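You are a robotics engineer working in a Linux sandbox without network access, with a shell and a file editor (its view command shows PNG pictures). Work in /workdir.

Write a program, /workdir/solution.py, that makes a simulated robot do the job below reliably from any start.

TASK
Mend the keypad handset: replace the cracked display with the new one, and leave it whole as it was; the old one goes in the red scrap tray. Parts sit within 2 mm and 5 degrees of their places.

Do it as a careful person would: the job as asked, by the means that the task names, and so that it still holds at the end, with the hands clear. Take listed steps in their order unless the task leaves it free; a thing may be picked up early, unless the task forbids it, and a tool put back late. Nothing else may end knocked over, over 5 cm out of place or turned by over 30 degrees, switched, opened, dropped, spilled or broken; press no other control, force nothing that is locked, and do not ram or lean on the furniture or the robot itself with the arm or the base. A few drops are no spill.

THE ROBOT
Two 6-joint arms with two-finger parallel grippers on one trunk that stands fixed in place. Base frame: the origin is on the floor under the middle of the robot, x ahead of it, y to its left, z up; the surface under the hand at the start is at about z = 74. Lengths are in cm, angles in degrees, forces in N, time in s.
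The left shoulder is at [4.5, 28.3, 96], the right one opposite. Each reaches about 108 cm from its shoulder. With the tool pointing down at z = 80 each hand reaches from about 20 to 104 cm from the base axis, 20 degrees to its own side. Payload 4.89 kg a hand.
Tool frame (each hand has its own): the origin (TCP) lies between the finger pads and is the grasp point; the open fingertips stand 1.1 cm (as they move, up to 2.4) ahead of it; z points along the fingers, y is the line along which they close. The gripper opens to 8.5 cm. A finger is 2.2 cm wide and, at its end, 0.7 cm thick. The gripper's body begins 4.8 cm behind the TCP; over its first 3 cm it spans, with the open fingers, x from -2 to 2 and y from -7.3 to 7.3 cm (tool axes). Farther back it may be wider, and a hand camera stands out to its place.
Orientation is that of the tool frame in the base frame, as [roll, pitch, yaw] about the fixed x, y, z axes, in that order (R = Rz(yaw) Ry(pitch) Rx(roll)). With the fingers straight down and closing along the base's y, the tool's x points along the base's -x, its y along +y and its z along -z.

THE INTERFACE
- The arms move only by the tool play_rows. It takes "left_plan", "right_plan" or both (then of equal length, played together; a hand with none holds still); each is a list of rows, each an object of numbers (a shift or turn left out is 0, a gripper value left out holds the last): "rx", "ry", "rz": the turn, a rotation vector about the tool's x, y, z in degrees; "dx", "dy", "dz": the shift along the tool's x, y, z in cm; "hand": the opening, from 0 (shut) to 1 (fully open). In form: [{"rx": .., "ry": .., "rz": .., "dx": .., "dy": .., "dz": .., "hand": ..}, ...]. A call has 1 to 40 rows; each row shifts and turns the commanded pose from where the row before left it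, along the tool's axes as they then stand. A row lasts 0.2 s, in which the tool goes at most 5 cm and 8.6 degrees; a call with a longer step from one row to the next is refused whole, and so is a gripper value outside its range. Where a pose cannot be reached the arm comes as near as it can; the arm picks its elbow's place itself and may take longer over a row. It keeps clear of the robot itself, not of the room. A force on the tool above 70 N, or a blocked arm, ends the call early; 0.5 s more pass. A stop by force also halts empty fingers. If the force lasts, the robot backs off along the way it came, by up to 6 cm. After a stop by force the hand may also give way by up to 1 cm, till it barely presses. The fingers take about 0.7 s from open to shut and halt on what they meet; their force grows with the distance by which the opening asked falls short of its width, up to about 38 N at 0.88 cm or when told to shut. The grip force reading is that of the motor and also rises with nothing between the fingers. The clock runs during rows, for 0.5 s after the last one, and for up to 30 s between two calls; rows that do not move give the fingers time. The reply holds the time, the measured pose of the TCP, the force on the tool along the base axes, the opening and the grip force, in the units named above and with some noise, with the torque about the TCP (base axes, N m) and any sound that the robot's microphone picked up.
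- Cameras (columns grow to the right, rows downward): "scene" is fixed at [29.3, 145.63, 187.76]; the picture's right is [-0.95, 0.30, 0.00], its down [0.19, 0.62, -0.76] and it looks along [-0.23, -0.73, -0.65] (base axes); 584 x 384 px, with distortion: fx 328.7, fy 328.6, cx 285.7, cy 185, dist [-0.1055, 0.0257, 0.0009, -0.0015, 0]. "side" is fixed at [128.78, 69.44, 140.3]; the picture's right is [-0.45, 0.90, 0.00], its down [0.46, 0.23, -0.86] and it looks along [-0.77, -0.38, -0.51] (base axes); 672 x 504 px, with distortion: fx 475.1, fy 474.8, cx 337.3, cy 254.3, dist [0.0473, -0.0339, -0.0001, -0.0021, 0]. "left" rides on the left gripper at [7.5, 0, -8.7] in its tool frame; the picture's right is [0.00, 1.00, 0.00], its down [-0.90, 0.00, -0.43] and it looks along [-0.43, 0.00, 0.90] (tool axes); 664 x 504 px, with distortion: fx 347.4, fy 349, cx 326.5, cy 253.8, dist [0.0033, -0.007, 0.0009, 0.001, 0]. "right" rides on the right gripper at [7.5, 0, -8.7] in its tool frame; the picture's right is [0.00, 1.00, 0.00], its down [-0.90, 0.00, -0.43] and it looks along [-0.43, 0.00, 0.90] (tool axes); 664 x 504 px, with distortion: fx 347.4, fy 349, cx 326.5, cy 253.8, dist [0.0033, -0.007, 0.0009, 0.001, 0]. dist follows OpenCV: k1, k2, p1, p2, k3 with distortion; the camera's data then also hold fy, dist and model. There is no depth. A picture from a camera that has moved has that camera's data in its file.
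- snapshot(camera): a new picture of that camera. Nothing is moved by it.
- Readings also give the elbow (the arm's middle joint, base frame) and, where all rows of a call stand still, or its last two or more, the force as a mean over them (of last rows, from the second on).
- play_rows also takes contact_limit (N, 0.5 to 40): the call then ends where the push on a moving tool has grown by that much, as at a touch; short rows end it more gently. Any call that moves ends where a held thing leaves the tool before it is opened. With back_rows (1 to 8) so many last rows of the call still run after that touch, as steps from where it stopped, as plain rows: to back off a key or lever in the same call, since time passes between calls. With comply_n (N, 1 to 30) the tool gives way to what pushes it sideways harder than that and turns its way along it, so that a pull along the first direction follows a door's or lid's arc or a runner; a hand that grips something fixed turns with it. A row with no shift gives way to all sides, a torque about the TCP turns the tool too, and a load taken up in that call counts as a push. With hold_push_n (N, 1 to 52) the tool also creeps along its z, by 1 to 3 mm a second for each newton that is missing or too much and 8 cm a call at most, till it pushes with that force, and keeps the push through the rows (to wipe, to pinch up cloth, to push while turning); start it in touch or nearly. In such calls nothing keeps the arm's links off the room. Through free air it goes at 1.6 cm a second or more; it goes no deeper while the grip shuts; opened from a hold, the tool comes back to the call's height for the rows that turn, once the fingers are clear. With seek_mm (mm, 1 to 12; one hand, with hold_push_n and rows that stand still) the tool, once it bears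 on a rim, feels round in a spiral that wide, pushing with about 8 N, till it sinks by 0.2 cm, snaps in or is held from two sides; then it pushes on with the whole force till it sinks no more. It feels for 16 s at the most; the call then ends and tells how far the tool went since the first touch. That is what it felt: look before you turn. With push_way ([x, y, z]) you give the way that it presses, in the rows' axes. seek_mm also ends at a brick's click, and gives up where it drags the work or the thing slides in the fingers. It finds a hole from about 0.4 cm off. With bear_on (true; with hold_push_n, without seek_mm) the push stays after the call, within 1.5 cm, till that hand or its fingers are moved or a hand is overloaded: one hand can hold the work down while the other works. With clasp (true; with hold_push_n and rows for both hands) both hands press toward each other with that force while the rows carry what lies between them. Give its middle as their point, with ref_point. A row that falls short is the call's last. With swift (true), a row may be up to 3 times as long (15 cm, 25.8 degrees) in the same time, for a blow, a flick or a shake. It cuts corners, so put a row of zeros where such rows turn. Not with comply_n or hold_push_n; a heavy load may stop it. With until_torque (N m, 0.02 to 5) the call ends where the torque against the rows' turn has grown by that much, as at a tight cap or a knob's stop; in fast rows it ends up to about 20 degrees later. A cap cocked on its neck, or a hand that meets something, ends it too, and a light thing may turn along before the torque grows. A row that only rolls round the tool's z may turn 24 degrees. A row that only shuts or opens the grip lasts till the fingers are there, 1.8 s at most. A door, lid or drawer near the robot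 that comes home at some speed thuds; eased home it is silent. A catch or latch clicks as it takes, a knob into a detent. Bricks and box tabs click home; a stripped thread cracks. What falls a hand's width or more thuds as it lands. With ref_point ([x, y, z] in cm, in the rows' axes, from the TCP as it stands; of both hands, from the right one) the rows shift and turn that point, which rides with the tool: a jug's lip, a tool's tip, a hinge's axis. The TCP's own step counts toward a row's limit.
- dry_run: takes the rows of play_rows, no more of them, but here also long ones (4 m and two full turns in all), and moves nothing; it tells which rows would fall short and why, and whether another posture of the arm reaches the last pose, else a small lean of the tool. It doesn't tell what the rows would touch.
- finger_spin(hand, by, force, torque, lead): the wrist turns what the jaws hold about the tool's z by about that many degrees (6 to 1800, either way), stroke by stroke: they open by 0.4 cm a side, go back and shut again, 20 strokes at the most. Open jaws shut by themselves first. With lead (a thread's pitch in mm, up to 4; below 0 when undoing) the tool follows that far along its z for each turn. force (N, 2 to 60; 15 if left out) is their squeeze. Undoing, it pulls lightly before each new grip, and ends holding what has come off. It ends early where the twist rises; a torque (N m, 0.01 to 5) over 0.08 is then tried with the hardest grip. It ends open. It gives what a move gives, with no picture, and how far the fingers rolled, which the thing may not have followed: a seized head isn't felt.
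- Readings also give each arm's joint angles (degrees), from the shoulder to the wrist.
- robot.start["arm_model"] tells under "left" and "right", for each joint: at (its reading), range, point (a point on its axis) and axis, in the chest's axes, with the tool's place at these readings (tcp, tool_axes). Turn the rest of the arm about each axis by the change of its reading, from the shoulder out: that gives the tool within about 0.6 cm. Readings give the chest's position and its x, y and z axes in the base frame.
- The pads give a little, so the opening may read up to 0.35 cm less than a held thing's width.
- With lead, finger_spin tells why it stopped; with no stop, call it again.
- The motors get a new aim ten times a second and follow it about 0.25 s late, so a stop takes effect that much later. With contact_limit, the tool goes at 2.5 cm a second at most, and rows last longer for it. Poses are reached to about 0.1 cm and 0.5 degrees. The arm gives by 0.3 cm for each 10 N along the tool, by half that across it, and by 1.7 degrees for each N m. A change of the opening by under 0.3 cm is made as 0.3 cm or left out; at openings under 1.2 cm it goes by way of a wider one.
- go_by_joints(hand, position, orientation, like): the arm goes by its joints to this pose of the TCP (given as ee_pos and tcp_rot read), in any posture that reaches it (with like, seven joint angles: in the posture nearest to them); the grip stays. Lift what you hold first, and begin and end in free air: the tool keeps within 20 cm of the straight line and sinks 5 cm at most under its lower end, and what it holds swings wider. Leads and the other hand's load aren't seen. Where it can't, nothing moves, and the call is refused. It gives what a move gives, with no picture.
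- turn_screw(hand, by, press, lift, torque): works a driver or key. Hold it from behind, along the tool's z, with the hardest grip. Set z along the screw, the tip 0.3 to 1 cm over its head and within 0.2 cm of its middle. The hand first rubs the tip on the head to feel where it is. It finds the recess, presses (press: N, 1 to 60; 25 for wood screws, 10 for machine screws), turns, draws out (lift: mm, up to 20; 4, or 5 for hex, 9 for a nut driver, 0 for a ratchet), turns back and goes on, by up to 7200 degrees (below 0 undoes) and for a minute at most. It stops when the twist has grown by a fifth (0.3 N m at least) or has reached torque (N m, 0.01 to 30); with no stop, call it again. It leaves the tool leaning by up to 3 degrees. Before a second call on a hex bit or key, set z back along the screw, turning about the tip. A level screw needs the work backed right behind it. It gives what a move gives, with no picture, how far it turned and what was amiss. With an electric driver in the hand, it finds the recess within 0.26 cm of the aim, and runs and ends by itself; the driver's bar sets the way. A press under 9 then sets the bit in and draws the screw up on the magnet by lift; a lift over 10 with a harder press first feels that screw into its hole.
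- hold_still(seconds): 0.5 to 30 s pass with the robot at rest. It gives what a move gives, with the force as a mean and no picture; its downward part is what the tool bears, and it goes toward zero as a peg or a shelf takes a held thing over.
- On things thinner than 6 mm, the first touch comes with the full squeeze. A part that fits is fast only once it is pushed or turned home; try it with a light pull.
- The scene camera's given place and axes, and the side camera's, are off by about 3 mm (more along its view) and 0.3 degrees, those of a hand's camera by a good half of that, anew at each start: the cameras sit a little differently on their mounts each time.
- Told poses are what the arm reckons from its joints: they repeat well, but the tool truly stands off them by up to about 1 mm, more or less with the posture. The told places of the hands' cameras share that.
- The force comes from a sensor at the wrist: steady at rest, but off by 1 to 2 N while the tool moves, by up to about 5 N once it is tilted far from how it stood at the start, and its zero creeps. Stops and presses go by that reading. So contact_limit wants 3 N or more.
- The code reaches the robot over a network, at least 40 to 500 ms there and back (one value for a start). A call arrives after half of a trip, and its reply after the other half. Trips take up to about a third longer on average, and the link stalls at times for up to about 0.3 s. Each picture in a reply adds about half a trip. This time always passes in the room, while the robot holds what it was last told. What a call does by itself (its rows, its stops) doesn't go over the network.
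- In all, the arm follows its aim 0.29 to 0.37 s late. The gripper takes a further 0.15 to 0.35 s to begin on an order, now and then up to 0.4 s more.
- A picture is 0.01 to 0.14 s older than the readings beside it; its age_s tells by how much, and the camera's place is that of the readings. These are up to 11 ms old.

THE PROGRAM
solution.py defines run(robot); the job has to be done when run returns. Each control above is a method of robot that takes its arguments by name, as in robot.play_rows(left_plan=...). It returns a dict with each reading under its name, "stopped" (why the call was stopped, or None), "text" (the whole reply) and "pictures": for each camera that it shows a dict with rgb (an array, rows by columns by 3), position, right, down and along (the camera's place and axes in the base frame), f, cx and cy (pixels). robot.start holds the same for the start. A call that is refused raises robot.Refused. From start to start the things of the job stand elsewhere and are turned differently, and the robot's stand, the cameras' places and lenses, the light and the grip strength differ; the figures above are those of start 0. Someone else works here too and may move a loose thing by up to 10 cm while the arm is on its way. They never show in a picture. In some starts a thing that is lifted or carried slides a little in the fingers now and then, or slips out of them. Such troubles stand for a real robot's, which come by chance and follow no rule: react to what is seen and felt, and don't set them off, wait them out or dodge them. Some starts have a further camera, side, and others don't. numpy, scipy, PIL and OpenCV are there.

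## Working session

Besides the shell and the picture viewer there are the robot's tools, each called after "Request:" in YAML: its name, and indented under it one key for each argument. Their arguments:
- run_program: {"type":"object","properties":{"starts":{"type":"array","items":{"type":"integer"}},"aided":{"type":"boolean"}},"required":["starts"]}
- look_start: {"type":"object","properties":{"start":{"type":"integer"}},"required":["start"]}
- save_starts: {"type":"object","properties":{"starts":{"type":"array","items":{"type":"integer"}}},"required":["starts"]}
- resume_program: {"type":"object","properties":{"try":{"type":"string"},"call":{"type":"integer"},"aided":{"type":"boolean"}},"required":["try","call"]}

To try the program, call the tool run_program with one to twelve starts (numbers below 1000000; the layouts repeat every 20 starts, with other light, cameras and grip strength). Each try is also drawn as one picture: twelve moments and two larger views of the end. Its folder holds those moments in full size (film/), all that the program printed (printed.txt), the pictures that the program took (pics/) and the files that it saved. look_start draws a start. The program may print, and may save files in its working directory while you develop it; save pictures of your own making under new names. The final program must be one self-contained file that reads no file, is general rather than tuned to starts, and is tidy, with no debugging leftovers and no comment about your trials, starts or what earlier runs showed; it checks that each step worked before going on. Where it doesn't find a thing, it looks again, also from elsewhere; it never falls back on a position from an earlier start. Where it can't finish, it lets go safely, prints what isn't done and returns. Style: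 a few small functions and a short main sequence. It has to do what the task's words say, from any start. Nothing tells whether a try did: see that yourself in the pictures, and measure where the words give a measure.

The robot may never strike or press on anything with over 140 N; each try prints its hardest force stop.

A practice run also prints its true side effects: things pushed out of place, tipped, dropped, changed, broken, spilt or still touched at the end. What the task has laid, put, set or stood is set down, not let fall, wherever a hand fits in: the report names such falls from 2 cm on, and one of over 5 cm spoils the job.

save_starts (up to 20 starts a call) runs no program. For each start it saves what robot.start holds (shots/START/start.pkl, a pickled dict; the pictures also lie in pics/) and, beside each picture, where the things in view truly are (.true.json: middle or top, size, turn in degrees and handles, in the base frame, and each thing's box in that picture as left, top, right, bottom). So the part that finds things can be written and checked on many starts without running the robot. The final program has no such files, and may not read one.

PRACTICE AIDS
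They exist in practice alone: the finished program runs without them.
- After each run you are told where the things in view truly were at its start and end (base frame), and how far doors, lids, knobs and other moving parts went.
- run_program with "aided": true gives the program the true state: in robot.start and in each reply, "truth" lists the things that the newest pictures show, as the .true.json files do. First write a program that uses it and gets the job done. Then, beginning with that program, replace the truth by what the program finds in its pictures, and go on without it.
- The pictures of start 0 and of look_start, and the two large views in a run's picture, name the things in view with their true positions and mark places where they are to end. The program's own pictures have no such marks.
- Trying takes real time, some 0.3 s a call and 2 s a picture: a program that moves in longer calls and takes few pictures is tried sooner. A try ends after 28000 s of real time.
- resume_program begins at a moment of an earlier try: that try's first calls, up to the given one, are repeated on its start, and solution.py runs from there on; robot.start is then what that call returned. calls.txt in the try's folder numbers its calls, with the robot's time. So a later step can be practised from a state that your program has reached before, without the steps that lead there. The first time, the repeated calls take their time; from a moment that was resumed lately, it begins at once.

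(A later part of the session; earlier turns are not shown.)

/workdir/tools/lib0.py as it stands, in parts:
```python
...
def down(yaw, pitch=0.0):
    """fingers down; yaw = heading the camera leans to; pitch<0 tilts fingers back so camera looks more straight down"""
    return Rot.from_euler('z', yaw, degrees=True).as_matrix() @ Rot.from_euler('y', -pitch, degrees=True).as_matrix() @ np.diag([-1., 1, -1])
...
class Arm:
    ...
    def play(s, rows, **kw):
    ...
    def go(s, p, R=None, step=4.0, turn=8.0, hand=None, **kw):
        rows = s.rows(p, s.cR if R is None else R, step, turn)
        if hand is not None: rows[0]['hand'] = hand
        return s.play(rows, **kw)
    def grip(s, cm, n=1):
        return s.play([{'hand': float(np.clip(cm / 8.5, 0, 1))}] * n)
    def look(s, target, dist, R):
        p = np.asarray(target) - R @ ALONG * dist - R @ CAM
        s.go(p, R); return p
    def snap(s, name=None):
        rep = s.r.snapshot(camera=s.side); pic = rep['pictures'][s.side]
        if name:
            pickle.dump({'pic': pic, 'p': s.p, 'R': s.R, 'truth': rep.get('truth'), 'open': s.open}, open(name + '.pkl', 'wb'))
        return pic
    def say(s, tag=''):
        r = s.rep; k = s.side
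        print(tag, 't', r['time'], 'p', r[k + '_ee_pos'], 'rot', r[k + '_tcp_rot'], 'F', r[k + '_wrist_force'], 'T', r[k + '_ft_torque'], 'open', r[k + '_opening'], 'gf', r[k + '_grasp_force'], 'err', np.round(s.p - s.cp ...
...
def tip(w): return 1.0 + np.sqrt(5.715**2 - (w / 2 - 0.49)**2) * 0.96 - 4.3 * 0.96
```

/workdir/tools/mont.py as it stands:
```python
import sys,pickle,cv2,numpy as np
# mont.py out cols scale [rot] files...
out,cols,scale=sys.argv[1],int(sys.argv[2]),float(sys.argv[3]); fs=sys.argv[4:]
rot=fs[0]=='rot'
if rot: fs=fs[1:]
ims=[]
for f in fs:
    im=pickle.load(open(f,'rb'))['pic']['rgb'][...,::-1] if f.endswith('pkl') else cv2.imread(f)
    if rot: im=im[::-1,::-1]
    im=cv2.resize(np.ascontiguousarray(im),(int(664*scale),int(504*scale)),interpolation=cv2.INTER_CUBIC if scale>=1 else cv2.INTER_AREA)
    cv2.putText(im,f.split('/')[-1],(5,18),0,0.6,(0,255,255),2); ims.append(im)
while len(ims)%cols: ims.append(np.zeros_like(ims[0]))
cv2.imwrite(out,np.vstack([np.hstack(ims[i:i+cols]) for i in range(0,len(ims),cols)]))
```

View /workdir/out/a.png

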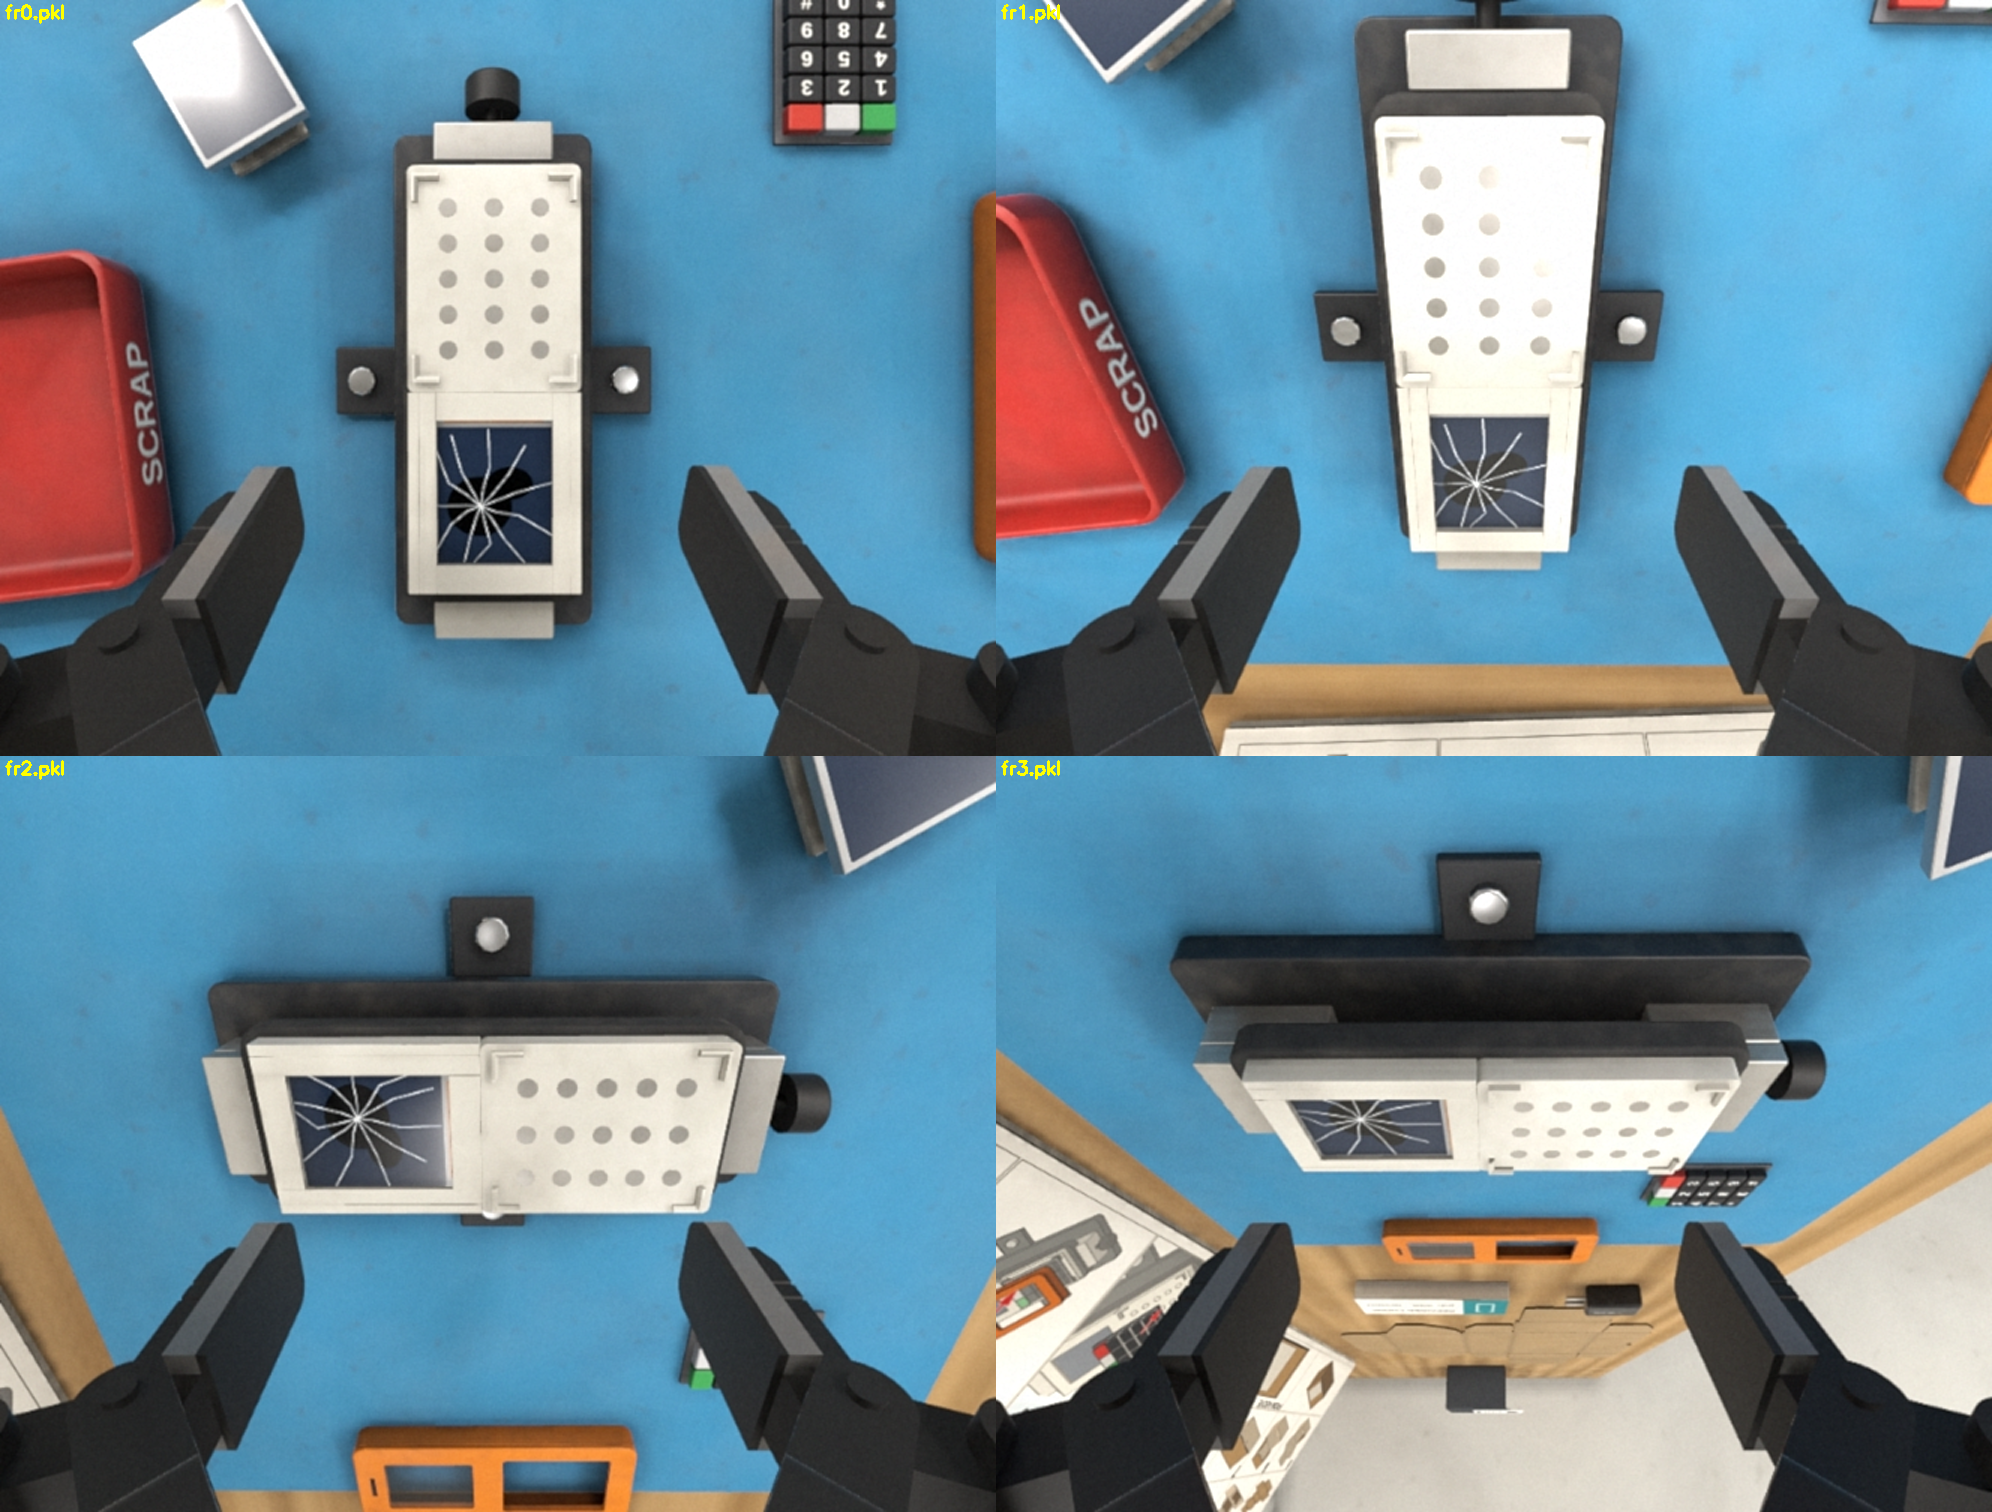

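View /workdir/out/b.png

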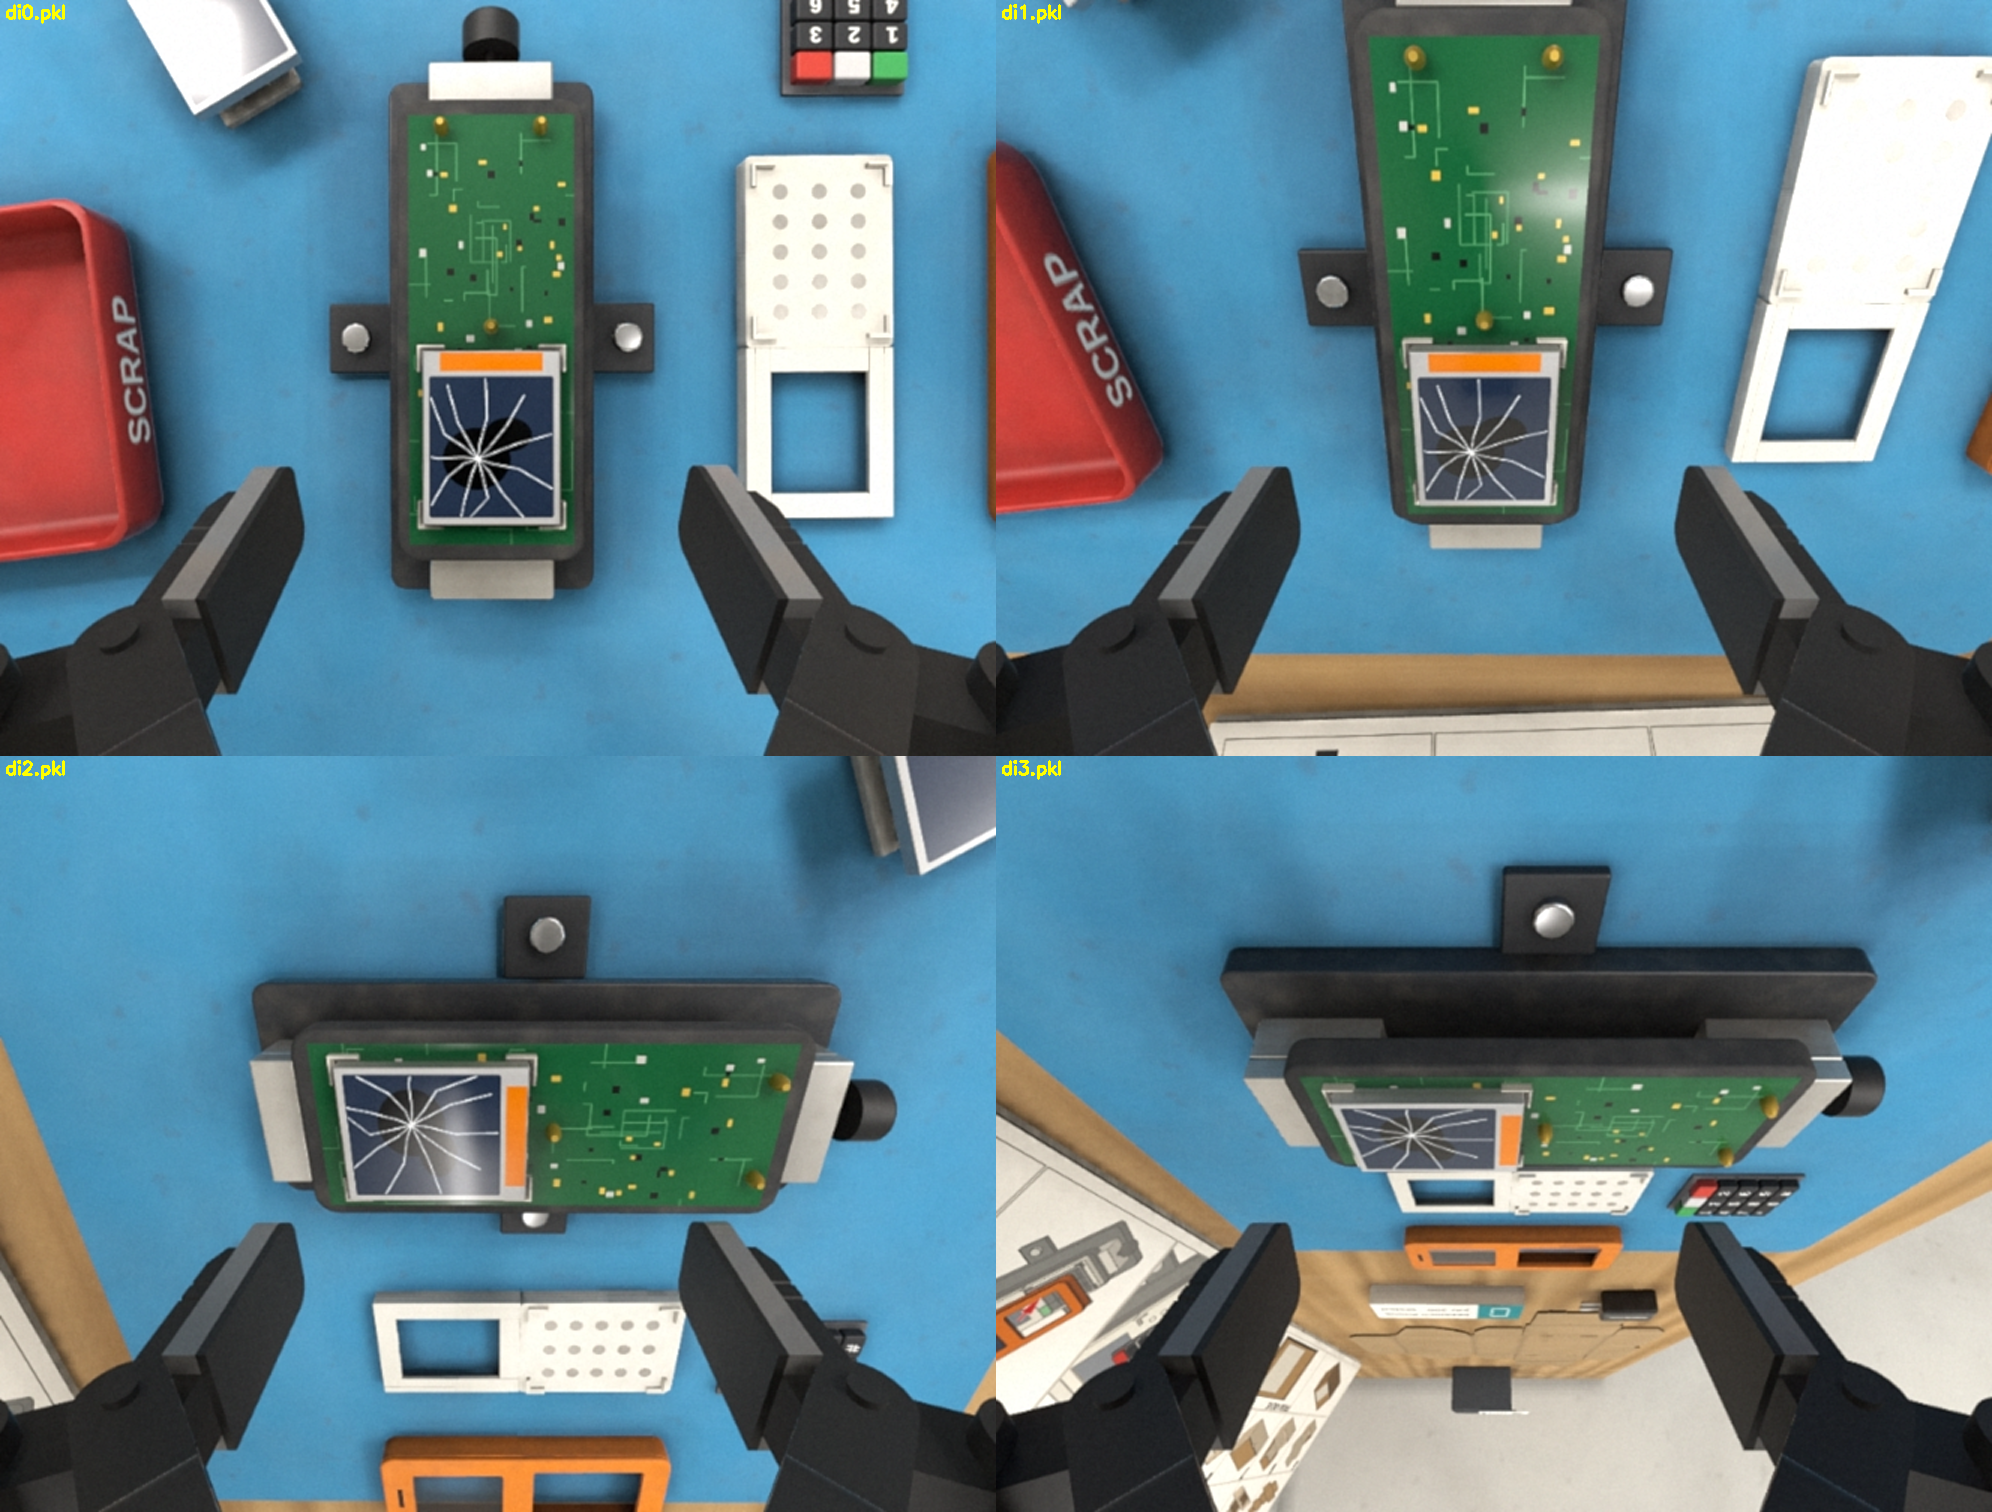

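View /workdir/out/c.png

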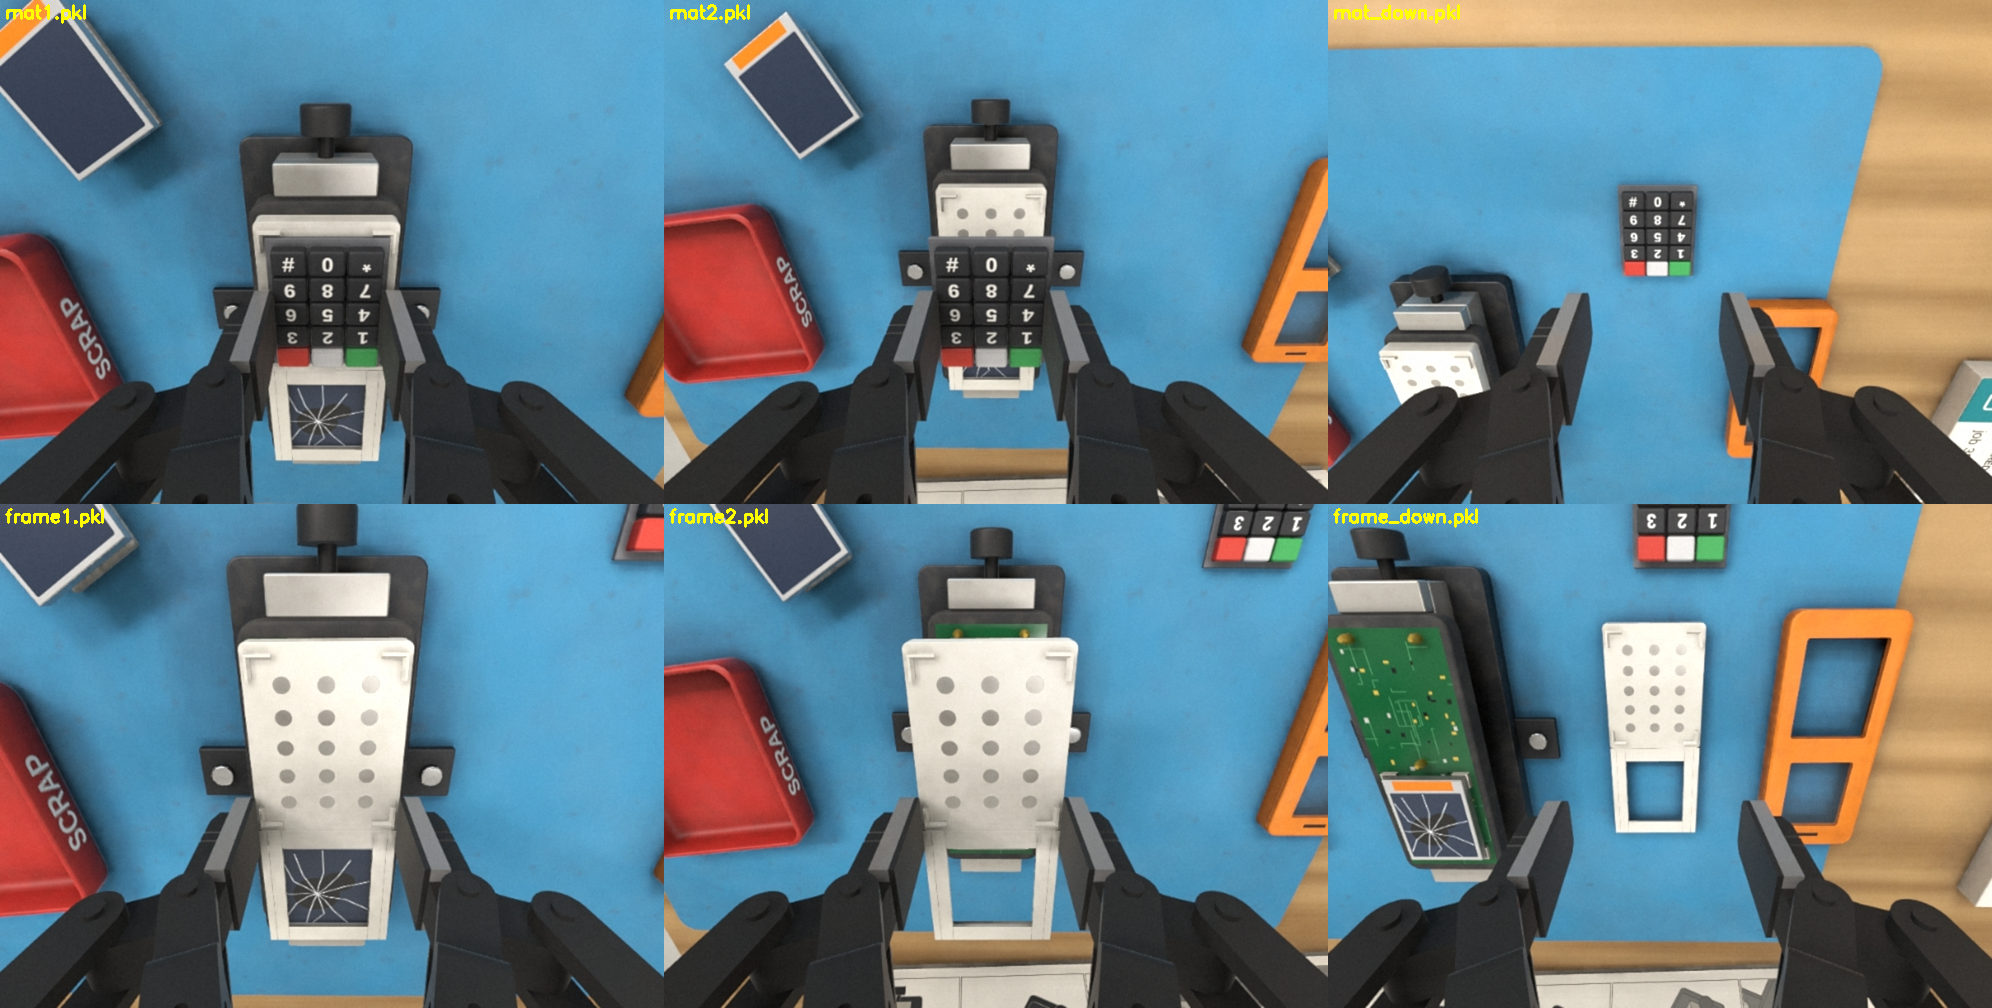

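```bash
cd /workdir; cat > tools/e5.py <<'E'
def run(robot):
    L = Arm(robot, 'left')
    ph = np.array([60.33, 4.03, 77.4]); py = -45
    fw = np.array([np.cos(np.radians(py)), np.sin(np.radians(py)), 0]); lt = np.array([-fw[1], fw[0], 0])
    R = down(py)
    def at(f, l, z): return ph * [1, 1, 0] + fw * f + lt * l + [0, 0, z]
    def views(tag, c):
        L.grip(8.5)
        for i, (yaw, pit, d) in enumerate([(py, -25, 15), (py, 0, 14), (py + 90, 0, 14)]):
            L.look(c, d, down(yaw, pit)); L.snap(tag + '%d' % i)
    def tr(n):
        for t in L.r.snapshot(camera='left')['truth']:
            if t['name'] in n: print('   ', t)
    def pick(p, R, w, n, z=84):
        L.go([p[0], p[1], z], R); L.grip(w + 1)
        L.go(p + [0, 0, 1.5], R); L.go(p, R, step=0.3, contact_limit=3); L.say('at ' + n)
        L.grip(w - 0.6); L.say('grip'); L.snap(n[:5] + '_grip')
        for i in range(3):
            L.play([{'dz': -0.15}]); L.say('pull')
        L.go([p[0], p[1], z], step=1); L.say('lifted'); L.snap(n[:5] + '_held'); tr([n])
    def put(p, R, w, n, z=84, more=0):
        L.go([p[0], p[1], z], R); L.go(p + [0, 0, 1.0], R); L.say('above'); L.snap(n[:5] + '_above')
        L.go(p - [0, 0, 0.6], R, step=0.1, contact_limit=3); L.say('down'); print('   height over plan', L.p[2] - p[2]); tr([n])
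        for i in range(more):
            L.play([{'dz': 0.1}]); L.say('push')
        tr([n])
        L.grip(w + 1); L.go([p[0], p[1], z]); L.snap(n[:5] + '_put'); tr([n])
    pick(at(3.0, 0, 77.72 + tip(3.8)), R, 3.8, 'cracked display')
    put(np.array([49.6, -9.1, 74.72 + tip(3.8)]), down(-38), 3.8, 'cracked display')
    views('em', ph + [0, 0, 0.5] + fw * 1.5)
    pick(np.array([47.0, 4.7, 75.72 + tip(3.8)]), down(-15), 3.8, 'new display')
    put(at(3.0, 0, 77.72 + tip(3.8)), R, 3.8, 'new display', more=3)
    pick(at(0, 11, 74.5 + tip(4.9)), R, 4.9, 'inner frame')
    put(at(0, 0, 77.9 + tip(4.9)), R, 4.9, 'inner frame', more=3)
    pick(at(-11, 12, 74.42 + tip(3.7)), R, 3.7, 'key mat')
    put(at(-2.85, 0, 78.52 + tip(3.7)), R, 3.7, 'key mat', more=2)
    pick(at(0, 20, 74.6 + tip(5.6)), R, 5.6, 'front cover')
    put(at(0, 0, 78.0 + tip(5.6)), R, 5.6, 'front cover', more=10)
    views('end', ph + [0, 0, 1])
E
cat tools/lib0.py tools/e5.py > solution.py; tail -2 runs/005_start0/calls.txt
```

```text
162 197.4 s play_rows
163 197.6 s snapshot
```

Request:
resume_program:
  try: "005_start0"
  call: 163
  aided: true

```text
start 0: the program ran to its end; ended at 347 s after 142 calls; force stops 0; side effects: none; picture: runs/006_start0/film.png
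truly, at the start (base frame, cm): new display middle [47.0, 4.7, 75.8], turned -105.0 degrees; inner frame middle [60.3, 4.1, 78.1], turned -135.0 degrees; key mat middle [58.3, 6.1, 78.7], turned -135.0 degrees; phone body middle [60.3, 4.0, 77.4], turned -135.0 degrees; front cover middle [60.3, 4.0, 78.2], turned -135.0 degrees; cracked display middle [62.4, 1.9, 77.9], turned -135.0 degrees; keypad scrap top [49.6, -9.1, 74.6], turned 142.0 degrees; red scrap tray middle [49.6, -9.1, 75.3], turned 142.0 degrees; display rest middle [47.0, 4.7, 74.9], turned -105.0 degrees; leaflet middle [87.2, -11.4, 87.3], turned -132.0 degrees; black charger middle [78.3, 36.3, 75.0], turned -40.0 degrees
truly, at the end (base frame, cm): new display middle [62.5, 1.9, 77.9], turned -135.0 degrees; inner frame middle [60.3, 4.1, 78.1], turned -135.0 degrees; key mat middle [58.3, 6.1, 78.7], turned -135.0 degrees; phone body middle [60.3, 4.0, 77.4], turned -135.0 degrees; front cover middle [60.3, 4.0, 78.2], turned -135.0 degrees; cracked display middle [49.6, -9.2, 74.8], turned -128.0 degrees; keypad scrap top [49.6, -9.1, 74.6], turned 142.0 degrees; display rest middle [47.0, 4.7, 74.9], turned -105.0 degrees; red scrap tray middle [49.6, -9.1, 75.3], turned 142.0 degrees; leaflet middle [87.2, -11.4, 87.3], turned -132.0 degrees; boxed phone middle [89.0, 25.6, 74.8], turned -47.0 degrees; black charger middle [78.3, 36.3, 75.0], turned -40.0 degrees
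truly, parts that move: brown mailer right inner wall turns from 90 (shut) to 0 (open) degrees: 0 at the start, 0 to 0 on the way, 0 at the end; brown mailer right wall top turns from 90 (shut) to 0 (open) degrees: 0 at the start, 0 to 0 on the way, 0 at the end; brown mailer right outer wall turns from 90 (shut) to 0 (open) degrees: -0 at the start, -0 to -0 on the way, -0 at the end; brown mailer right front ear turns from 90 (shut) to 0 (open) degrees: -0 at the start, -0 to -0 on the way, -0 at the end; brown mailer right back ear turns from 90 (shut) to 0 (open) degrees: 0 at the start, 0 to 0 on the way, 0 at the end; brown mailer right lid wing turns from 90 (shut) to 0 (open) degrees: 0 at the start, 0 to 0 on the way, 0 at the end
5.0, 'tilt': 0, 'foot_top_z': [81.6, 82.8]}
above t 322.6 p [60.3, 4.03, 80.88] rot [179.7, -0.1, 134.9] F [-0.5, -0.5, -0.7] T [0.09, -0.06, 0.01] open 5.6 gf 21.2 err [-0.03  0.   -0.01] []
STOPPED stopped in row 11 (left hand): the force on the tool changed by as much as was asked; the 
down t 325.7 p [60.34, 4.02, 80.14] rot [179.8, -0.1, 134.9] F [-0.7, -1.0, 0.3] T [-0.03, -0.09, 0.0] open 5.6 gf 22.0 err [0. 0. 0.] ["stopped in row 11 (left hand): the force on the tool changed by as much as was asked; the commanded pose now lies on the row's line, as far along as the tool got"]
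   height over plan 0.24974978702735484
    {'name': 'front cover', 'centre': [60.3, 4.1, 78.3], 'size': [5.6, 13.2, 1.2], 'yaw': -135.0, 'tilt': 0, 'foot_top_z': [77.7, 79.0]}
push t 326.8 p [60.35, 4.04, 80.13] rot [179.9, 0.0, 134.9] F [-1.5, -2.6, 1.5] T [-0.09, -0.09, -0.01] open 5.6 gf 21.6 err [0.01 0.02 0.09] []
push t 327.8 p [60.36, 4.02, 80.12] rot [179.8, 0.0, 134.9] F [-1.3, -0.5, 4.2] T [-0.07, -0.05, 0.0] open 5.6 gf 21.2 err [0.02 0.   0.18] []
push t 328.7 p [60.38, 4.03, 80.12] rot [179.9, 0.0, 134.9] F [-2.5, -2.2, 6.4] T [-0.05, -0.04, 0.0] open 5.6 gf 21.4 err [0.04 0.01 0.28] []
push t 329.7 p [60.36, 4.04, 80.12] rot [179.9, 0.1, 134.9] F [-0.8, -3.1, 8.4] T [-0.05, -0.02, -0.01] open 5.6 gf 21.3 err [0.02 0.02 0.38] []
push t 330.6 p [60.38, 4.01, 80.11] rot [179.8, 0.0, 134.9] F [-2.6, -0.3, 10.3] T [0.01, 0.01, 0.0] open 5.6 gf 21.6 err [ 0.04 -0.01  0.47] []
push t 331.6 p [60.38, 4.02, 80.11] rot [179.8, 0.1, 134.9] F [-1.6, -1.8, 12.4] T [-0.09, 0.02, 0.01] open 5.6 gf 21.4 err [0.04 0.   0.57] []
push t 332.6 p [60.37, 4.03, 80.1] rot [179.8, 0.2, 134.9] F [-2.2, -2.3, 14.6] T [-0.03, -0.01, 0.0] open 5.6 gf 21.5 err [0.03 0.01 0.66] []
push t 333.5 p [60.37, 4.03, 80.1] rot [179.8, 0.2, 134.9] F [-2.6, -2.1, 16.5] T [-0.04, -0.03, 0.01] open 5.6 gf 21.8 err [0.03 0.01 0.76] []
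push t 334.5 p [60.32, 3.98, 80.01] rot [179.9, 0.2, 134.9] F [-3.3, -2.8, 17.4] T [-0.01, 0.14, 0.01] open 5.6 gf 21.4 err [-0.02 -0.04  0.77] ['heard: snap']
push t 335.5 p [60.32, 3.97, 80.0] rot [179.8, 0.0, 134.9] F [-5.5, -1.1, 19.5] T [0.09, 0.15, 0.02] open 5.6 gf 21.6 err [-0.02 -0.05  0.86] []
    {'name': 'front cover', 'centre': [60.3, 4.0, 78.2], 'size': [5.6, 13.2, 1.2], 'yaw': -135.0, 'tilt': 0, 'foot_top_z': [77.6, 78.8]}
    {'name': 'front cover', 'centre': [60.3, 4.0, 78.2], 'size': [5.6, 13.2, 1.2], 'yaw': -135.0, 'tilt': 0, 'foot_top_z': [77.6, 78.8]}
```

```bash
cd /workdir; R=runs/006_start0; cut -c1-190 $R/printed.txt | grep -v "^pull\|STOPPED" | sed "s/'size': [^]]*], //";  python3 tools/mont.py out/a.png 3 1 $R/em?.pkl $R/crack_{held,above,put}.pkl $R/new*_{held,above,put}.pkl;  python3 tools/mont.py out/b.png 3 1 $R/inner_{held,above,put}.pkl $R/key*_{held,above,put}.pkl $R/front_{held,above,put}.pkl
```

```text
at cracked display t 205.1 p [62.4, 1.92, 79.97] rot [179.9, 0.0, 135.0] F [-0.1, -0.1, -0.2] T [0.02, -0.02, 0.03] open 4.84 gf 0.0 err [-0.05  0.01  0.06] []
grip t 207.1 p [62.39, 1.92, 79.99] rot [179.9, 0.0, 135.0] F [0.0, -0.1, -0.1] T [0.03, 0.0, 0.02] open 3.8 gf 22.1 err [-0.06  0.01  0.08] []
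lifted t 211.8 p [62.4, 1.94, 84.05] rot [179.9, 0.0, 135.0] F [-0.3, 0.3, -0.4] T [-0.03, -0.04, -0.01] open 3.8 gf 22.2 err [-0.05  0.03  0.05] []
    {'name': 'cracked display', 'centre': [62.4, 1.9, 81.9], 'yaw': -135.0, 'tilt': 0, 'foot_top_z': [81.7, 82.2]}
above t 215.0 p [49.57, -9.1, 77.89] rot [180.0, 0.2, 142.0] F [-0.3, 0.2, 0.1] T [-0.02, -0.06, 0.01] open 3.8 gf 22.4 err [-0.03  0.   -0.02] []
down t 218.6 p [49.6, -9.12, 76.97] rot [180.0, 0.2, 142.0] F [0.0, -0.3, 0.3] T [0.06, -0.02, 0.01] open 3.8 gf 22.5 err [0. 0. 0.] ["stopped in row 14 (left hand): the force on the tool ch
   height over plan 0.06120096298533895
    {'name': 'cracked display', 'centre': [49.6, -9.2, 74.9], 'yaw': -128.0, 'tilt': 0, 'foot_top_z': [74.6, 75.1]}
    {'name': 'cracked display', 'centre': [49.6, -9.2, 74.9], 'yaw': -128.0, 'tilt': 0, 'foot_top_z': [74.6, 75.1]}
    {'name': 'cracked display', 'centre': [49.6, -9.2, 74.8], 'yaw': -128.0, 'tilt': 0, 'foot_top_z': [74.6, 75.1]}
at new display t 237.4 p [46.99, 4.8, 77.91] rot [-179.9, 0.0, 165.1] F [-0.1, 0.6, -0.1] T [-0.08, -0.02, 0.01] open 4.8 gf 0.0 err [-0.01  0.1   0.  ] []
grip t 238.8 p [46.99, 4.8, 77.93] rot [-179.9, 0.0, 165.1] F [-1.0, 0.0, 0.5] T [-0.01, -0.16, 0.01] open 3.8 gf 22.1 err [-0.01  0.1   0.02] []
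lifted t 243.8 p [47.02, 4.77, 84.05] rot [-179.9, 0.0, 165.1] F [-0.8, -0.3, -0.3] T [0.05, -0.11, -0.01] open 3.8 gf 21.7 err [0.02 0.07 0.05] []
    {'name': 'new display', 'centre': [47.0, 4.8, 82.0], 'yaw': -105.0, 'tilt': 0, 'foot_top_z': [81.7, 82.2]}
above t 246.7 p [62.49, 1.98, 80.95] rot [179.8, 0.2, 134.8] F [-1.1, -0.2, 0.1] T [0.03, -0.15, 0.02] open 3.8 gf 21.4 err [0.04 0.07 0.04] []
down t 250.1 p [62.48, 1.9, 80.05] rot [179.8, 0.1, 134.8] F [-0.9, -0.8, 0.1] T [0.13, -0.08, 0.01] open 3.8 gf 22.1 err [0. 0. 0.] ["stopped in row 13 (left hand): the force on the tool ch
   height over plan 0.14120096298533724
    {'name': 'new display', 'centre': [62.5, 1.9, 78.0], 'yaw': -135.0, 'tilt': 0, 'foot_top_z': [77.8, 78.3]}
push t 251.2 p [62.48, 1.9, 80.04] rot [179.8, 0.1, 134.8] F [-0.9, -0.9, 2.4] T [0.19, -0.07, 0.01] open 3.8 gf 21.9 err [0.   0.   0.09] []
push t 252.2 p [62.47, 1.89, 80.03] rot [179.7, 0.0, 134.9] F [-1.1, -1.0, 4.4] T [0.26, -0.02, 0.02] open 3.8 gf 22.7 err [-0.01 -0.01  0.18] []
push t 253.2 p [62.43, 1.89, 79.92] rot [179.8, 0.0, 134.9] F [-1.5, -1.4, 1.6] T [-0.04, 0.05, 0.07] open 3.8 gf 22.1 err [-0.05 -0.01  0.17] []
    {'name': 'new display', 'centre': [62.5, 1.9, 77.9], 'yaw': -135.0, 'tilt': 0, 'foot_top_z': [77.6, 78.1]}
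    {'name': 'new display', 'centre': [62.5, 1.9, 77.9], 'yaw': -135.0, 'tilt': 0, 'foot_top_z': [77.6, 78.1]}
at inner frame t 262.3 p [68.09, 11.85, 76.59] rot [179.9, 0.1, 134.8] F [-0.2, 0.5, -1.1] T [-0.05, -0.05, 0.0] open 5.92 gf 0.1 err [-0.02  0.04  0.06] []
grip t 263.7 p [68.08, 11.85, 76.59] rot [179.9, 0.1, 134.8] F [-0.1, 0.1, -0.5] T [-0.03, -0.05, 0.01] open 4.92 gf 21.5 err [-0.03  0.04  0.06] []
lifted t 269.1 p [68.04, 11.84, 84.0] rot [179.9, 0.1, 134.8] F [-0.2, 0.1, -0.5] T [-0.02, -0.03, -0.02] open 4.92 gf 21.0 err [-0.07  0.03  0.  ] []
    {'name': 'inner frame', 'centre': [68.1, 11.8, 82.1], 'yaw': -134.0, 'tilt': 0, 'foot_top_z': [81.6, 82.5]}
above t 271.8 p [60.29, 4.02, 80.95] rot [179.9, 0.2, 134.8] F [-0.1, 0.5, 0.1] T [-0.05, -0.02, 0.0] open 4.92 gf 21.0 err [-0.04 -0.01  0.02] []
down t 275.4 p [60.26, 4.07, 79.99] rot [179.9, 0.0, 134.8] F [-0.2, 0.0, 1.0] T [0.02, -0.02, 0.0] open 4.92 gf 21.1 err [0. 0. 0.] ["stopped in row 14 (left hand): the force on the tool ch
   height over plan 0.06434436540429544
    {'name': 'inner frame', 'centre': [60.3, 4.1, 78.1], 'yaw': -135.0, 'tilt': 0, 'foot_top_z': [77.6, 78.5]}
push t 276.5 p [60.26, 4.07, 79.98] rot [180.0, 0.0, 134.8] F [-0.6, 0.3, 2.7] T [0.0, 0.01, 0.0] open 4.92 gf 21.3 err [0.   0.   0.09] []
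push t 277.5 p [60.26, 4.07, 79.98] rot [180.0, 0.0, 134.8] F [-1.1, 0.7, 4.7] T [-0.02, 0.06, -0.01] open 4.92 gf 20.9 err [0.   0.   0.19] []
push t 278.4 p [60.26, 4.07, 79.98] rot [180.0, 0.0, 134.8] F [-1.8, 1.1, 7.2] T [-0.02, 0.06, -0.01] open 4.92 gf 21.1 err [0.   0.   0.29] []
    {'name': 'inner frame', 'centre': [60.3, 4.1, 78.1], 'yaw': -135.0, 'tilt': 0, 'foot_top_z': [77.6, 78.5]}
    {'name': 'inner frame', 'centre': [60.3, 4.1, 78.1], 'yaw': -135.0, 'tilt': 0, 'foot_top_z': [77.6, 78.5]}
at key mat t 288.2 p [61.12, 20.32, 76.62] rot [180.0, 0.1, 134.8] F [0.1, 0.0, 0.1] T [0.02, 0.01, 0.0] open 4.68 gf 0.1 err [ 0.08  0.03 -0.  ] []
grip t 289.6 p [61.11, 20.32, 76.62] rot [-180.0, 0.1, 134.9] F [-0.2, -0.1, 0.4] T [0.02, -0.04, 0.01] open 3.76 gf 23.0 err [ 0.07  0.03 -0.  ] []
lifted t 294.8 p [61.08, 20.3, 83.99] rot [180.0, 0.1, 134.8] F [-0.4, 0.5, -0.5] T [-0.05, -0.05, -0.01] open 3.76 gf 22.9 err [ 0.04  0.01 -0.01] []
    {'name': 'key mat', 'centre': [61.1, 20.4, 81.9], 'yaw': -135.0, 'tilt': 0, 'foot_top_z': [81.6, 82.3]}
above t 297.7 p [58.36, 6.01, 81.71] rot [-180.0, 0.1, 134.9] F [0.1, -0.4, -0.2] T [0.05, 0.01, 0.01] open 3.76 gf 22.0 err [ 0.05 -0.04 -0.01] []
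down t 301.0 p [58.36, 6.0, 80.85] rot [-180.0, 0.1, 134.8] F [-0.1, 0.0, -0.6] T [0.0, 0.0, 0.0] open 3.76 gf 22.6 err [0. 0. 0.] ["stopped in row 12 (left hand): the force on the tool chan
   height over plan 0.1292108692499312
    {'name': 'key mat', 'centre': [58.3, 6.1, 78.7], 'yaw': -135.0, 'tilt': 0, 'foot_top_z': [78.4, 79.1]}
push t 302.1 p [58.35, 6.01, 80.75] rot [-180.0, 0.1, 134.8] F [0.1, 0.4, 0.0] T [-0.03, 0.0, 0.01] open 3.76 gf 22.6 err [-0.01  0.01  0.  ] []
push t 303.1 p [58.35, 6.01, 80.74] rot [-180.0, 0.1, 134.8] F [0.0, 0.5, 2.4] T [-0.03, 0.03, 0.0] open 3.76 gf 22.6 err [-0.01  0.01  0.09] []
    {'name': 'key mat', 'centre': [58.3, 6.1, 78.6], 'yaw': -135.0, 'tilt': 0, 'foot_top_z': [78.3, 79.0]}
    {'name': 'key mat', 'centre': [58.3, 6.1, 78.7], 'yaw': -135.0, 'tilt': 0, 'foot_top_z': [78.3, 79.0]}
at front cover t 312.3 p [74.46, 18.21, 76.55] rot [-179.9, 0.1, 134.9] F [-0.2, -0.2, -0.3] T [0.05, -0.02, 0.0] open 6.68 gf 0.0 err [-0.01  0.04  0.06] []
grip t 313.9 p [74.46, 18.21, 76.56] rot [-179.9, 0.1, 134.9] F [-0.2, 0.2, -0.1] T [-0.01, -0.03, 0.0] open 5.6 gf 22.0 err [-0.01  0.04  0.07] []
lifted t 319.3 p [74.43, 18.21, 84.02] rot [-179.9, 0.1, 134.9] F [-0.6, -0.1, -0.5] T [0.03, -0.07, -0.02] open 5.6 gf 20.8 err [-0.04  0.04  0.02] []
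    {'name': 'front cover', 'centre': [74.5, 18.3, 82.2], 'yaw': -135.0, 'tilt': 0, 'foot_top_z': [81.6, 82.8]}
above t 322.6 p [60.3, 4.03, 80.88] rot [179.7, -0.1, 134.9] F [-0.5, -0.5, -0.7] T [0.09, -0.06, 0.01] open 5.6 gf 21.2 err [-0.03  0.   -0.01] []
down t 325.7 p [60.34, 4.02, 80.14] rot [179.8, -0.1, 134.9] F [-0.7, -1.0, 0.3] T [-0.03, -0.09, 0.0] open 5.6 gf 22.0 err [0. 0. 0.] ["stopped in row 11 (left hand): the force on the tool 
   height over plan 0.24974978702735484
    {'name': 'front cover', 'centre': [60.3, 4.1, 78.3], 'yaw': -135.0, 'tilt': 0, 'foot_top_z': [77.7, 79.0]}
push t 326.8 p [60.35, 4.04, 80.13] rot [179.9, 0.0, 134.9] F [-1.5, -2.6, 1.5] T [-0.09, -0.09, -0.01] open 5.6 gf 21.6 err [0.01 0.02 0.09] []
push t 327.8 p [60.36, 4.02, 80.12] rot [179.8, 0.0, 134.9] F [-1.3, -0.5, 4.2] T [-0.07, -0.05, 0.0] open 5.6 gf 21.2 err [0.02 0.   0.18] []
push t 328.7 p [60.38, 4.03, 80.12] rot [179.9, 0.0, 134.9] F [-2.5, -2.2, 6.4] T [-0.05, -0.04, 0.0] open 5.6 gf 21.4 err [0.04 0.01 0.28] []
push t 329.7 p [60.36, 4.04, 80.12] rot [179.9, 0.1, 134.9] F [-0.8, -3.1, 8.4] T [-0.05, -0.02, -0.01] open 5.6 gf 21.3 err [0.02 0.02 0.38] []
push t 330.6 p [60.38, 4.01, 80.11] rot [179.8, 0.0, 134.9] F [-2.6, -0.3, 10.3] T [0.01, 0.01, 0.0] open 5.6 gf 21.6 err [ 0.04 -0.01  0.47] []
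push t 331.6 p [60.38, 4.02, 80.11] rot [179.8, 0.1, 134.9] F [-1.6, -1.8, 12.4] T [-0.09, 0.02, 0.01] open 5.6 gf 21.4 err [0.04 0.   0.57] []
push t 332.6 p [60.37, 4.03, 80.1] rot [179.8, 0.2, 134.9] F [-2.2, -2.3, 14.6] T [-0.03, -0.01, 0.0] open 5.6 gf 21.5 err [0.03 0.01 0.66] []
push t 333.5 p [60.37, 4.03, 80.1] rot [179.8, 0.2, 134.9] F [-2.6, -2.1, 16.5] T [-0.04, -0.03, 0.01] open 5.6 gf 21.8 err [0.03 0.01 0.76] []
push t 334.5 p [60.32, 3.98, 80.01] rot [179.9, 0.2, 134.9] F [-3.3, -2.8, 17.4] T [-0.01, 0.14, 0.01] open 5.6 gf 21.4 err [-0.02 -0.04  0.77] ['heard: snap']
push t 335.5 p [60.32, 3.97, 80.0] rot [179.8, 0.0, 134.9] F [-5.5, -1.1, 19.5] T [0.09, 0.15, 0.02] open 5.6 gf 21.6 err [-0.02 -0.05  0.86] []
    {'name': 'front cover', 'centre': [60.3, 4.0, 78.2], 'yaw': -135.0, 'tilt': 0, 'foot_top_z': [77.6, 78.8]}
    {'name': 'front cover', 'centre': [60.3, 4.0, 78.2], 'yaw': -135.0, 'tilt': 0, 'foot_top_z': [77.6, 78.8]}
```

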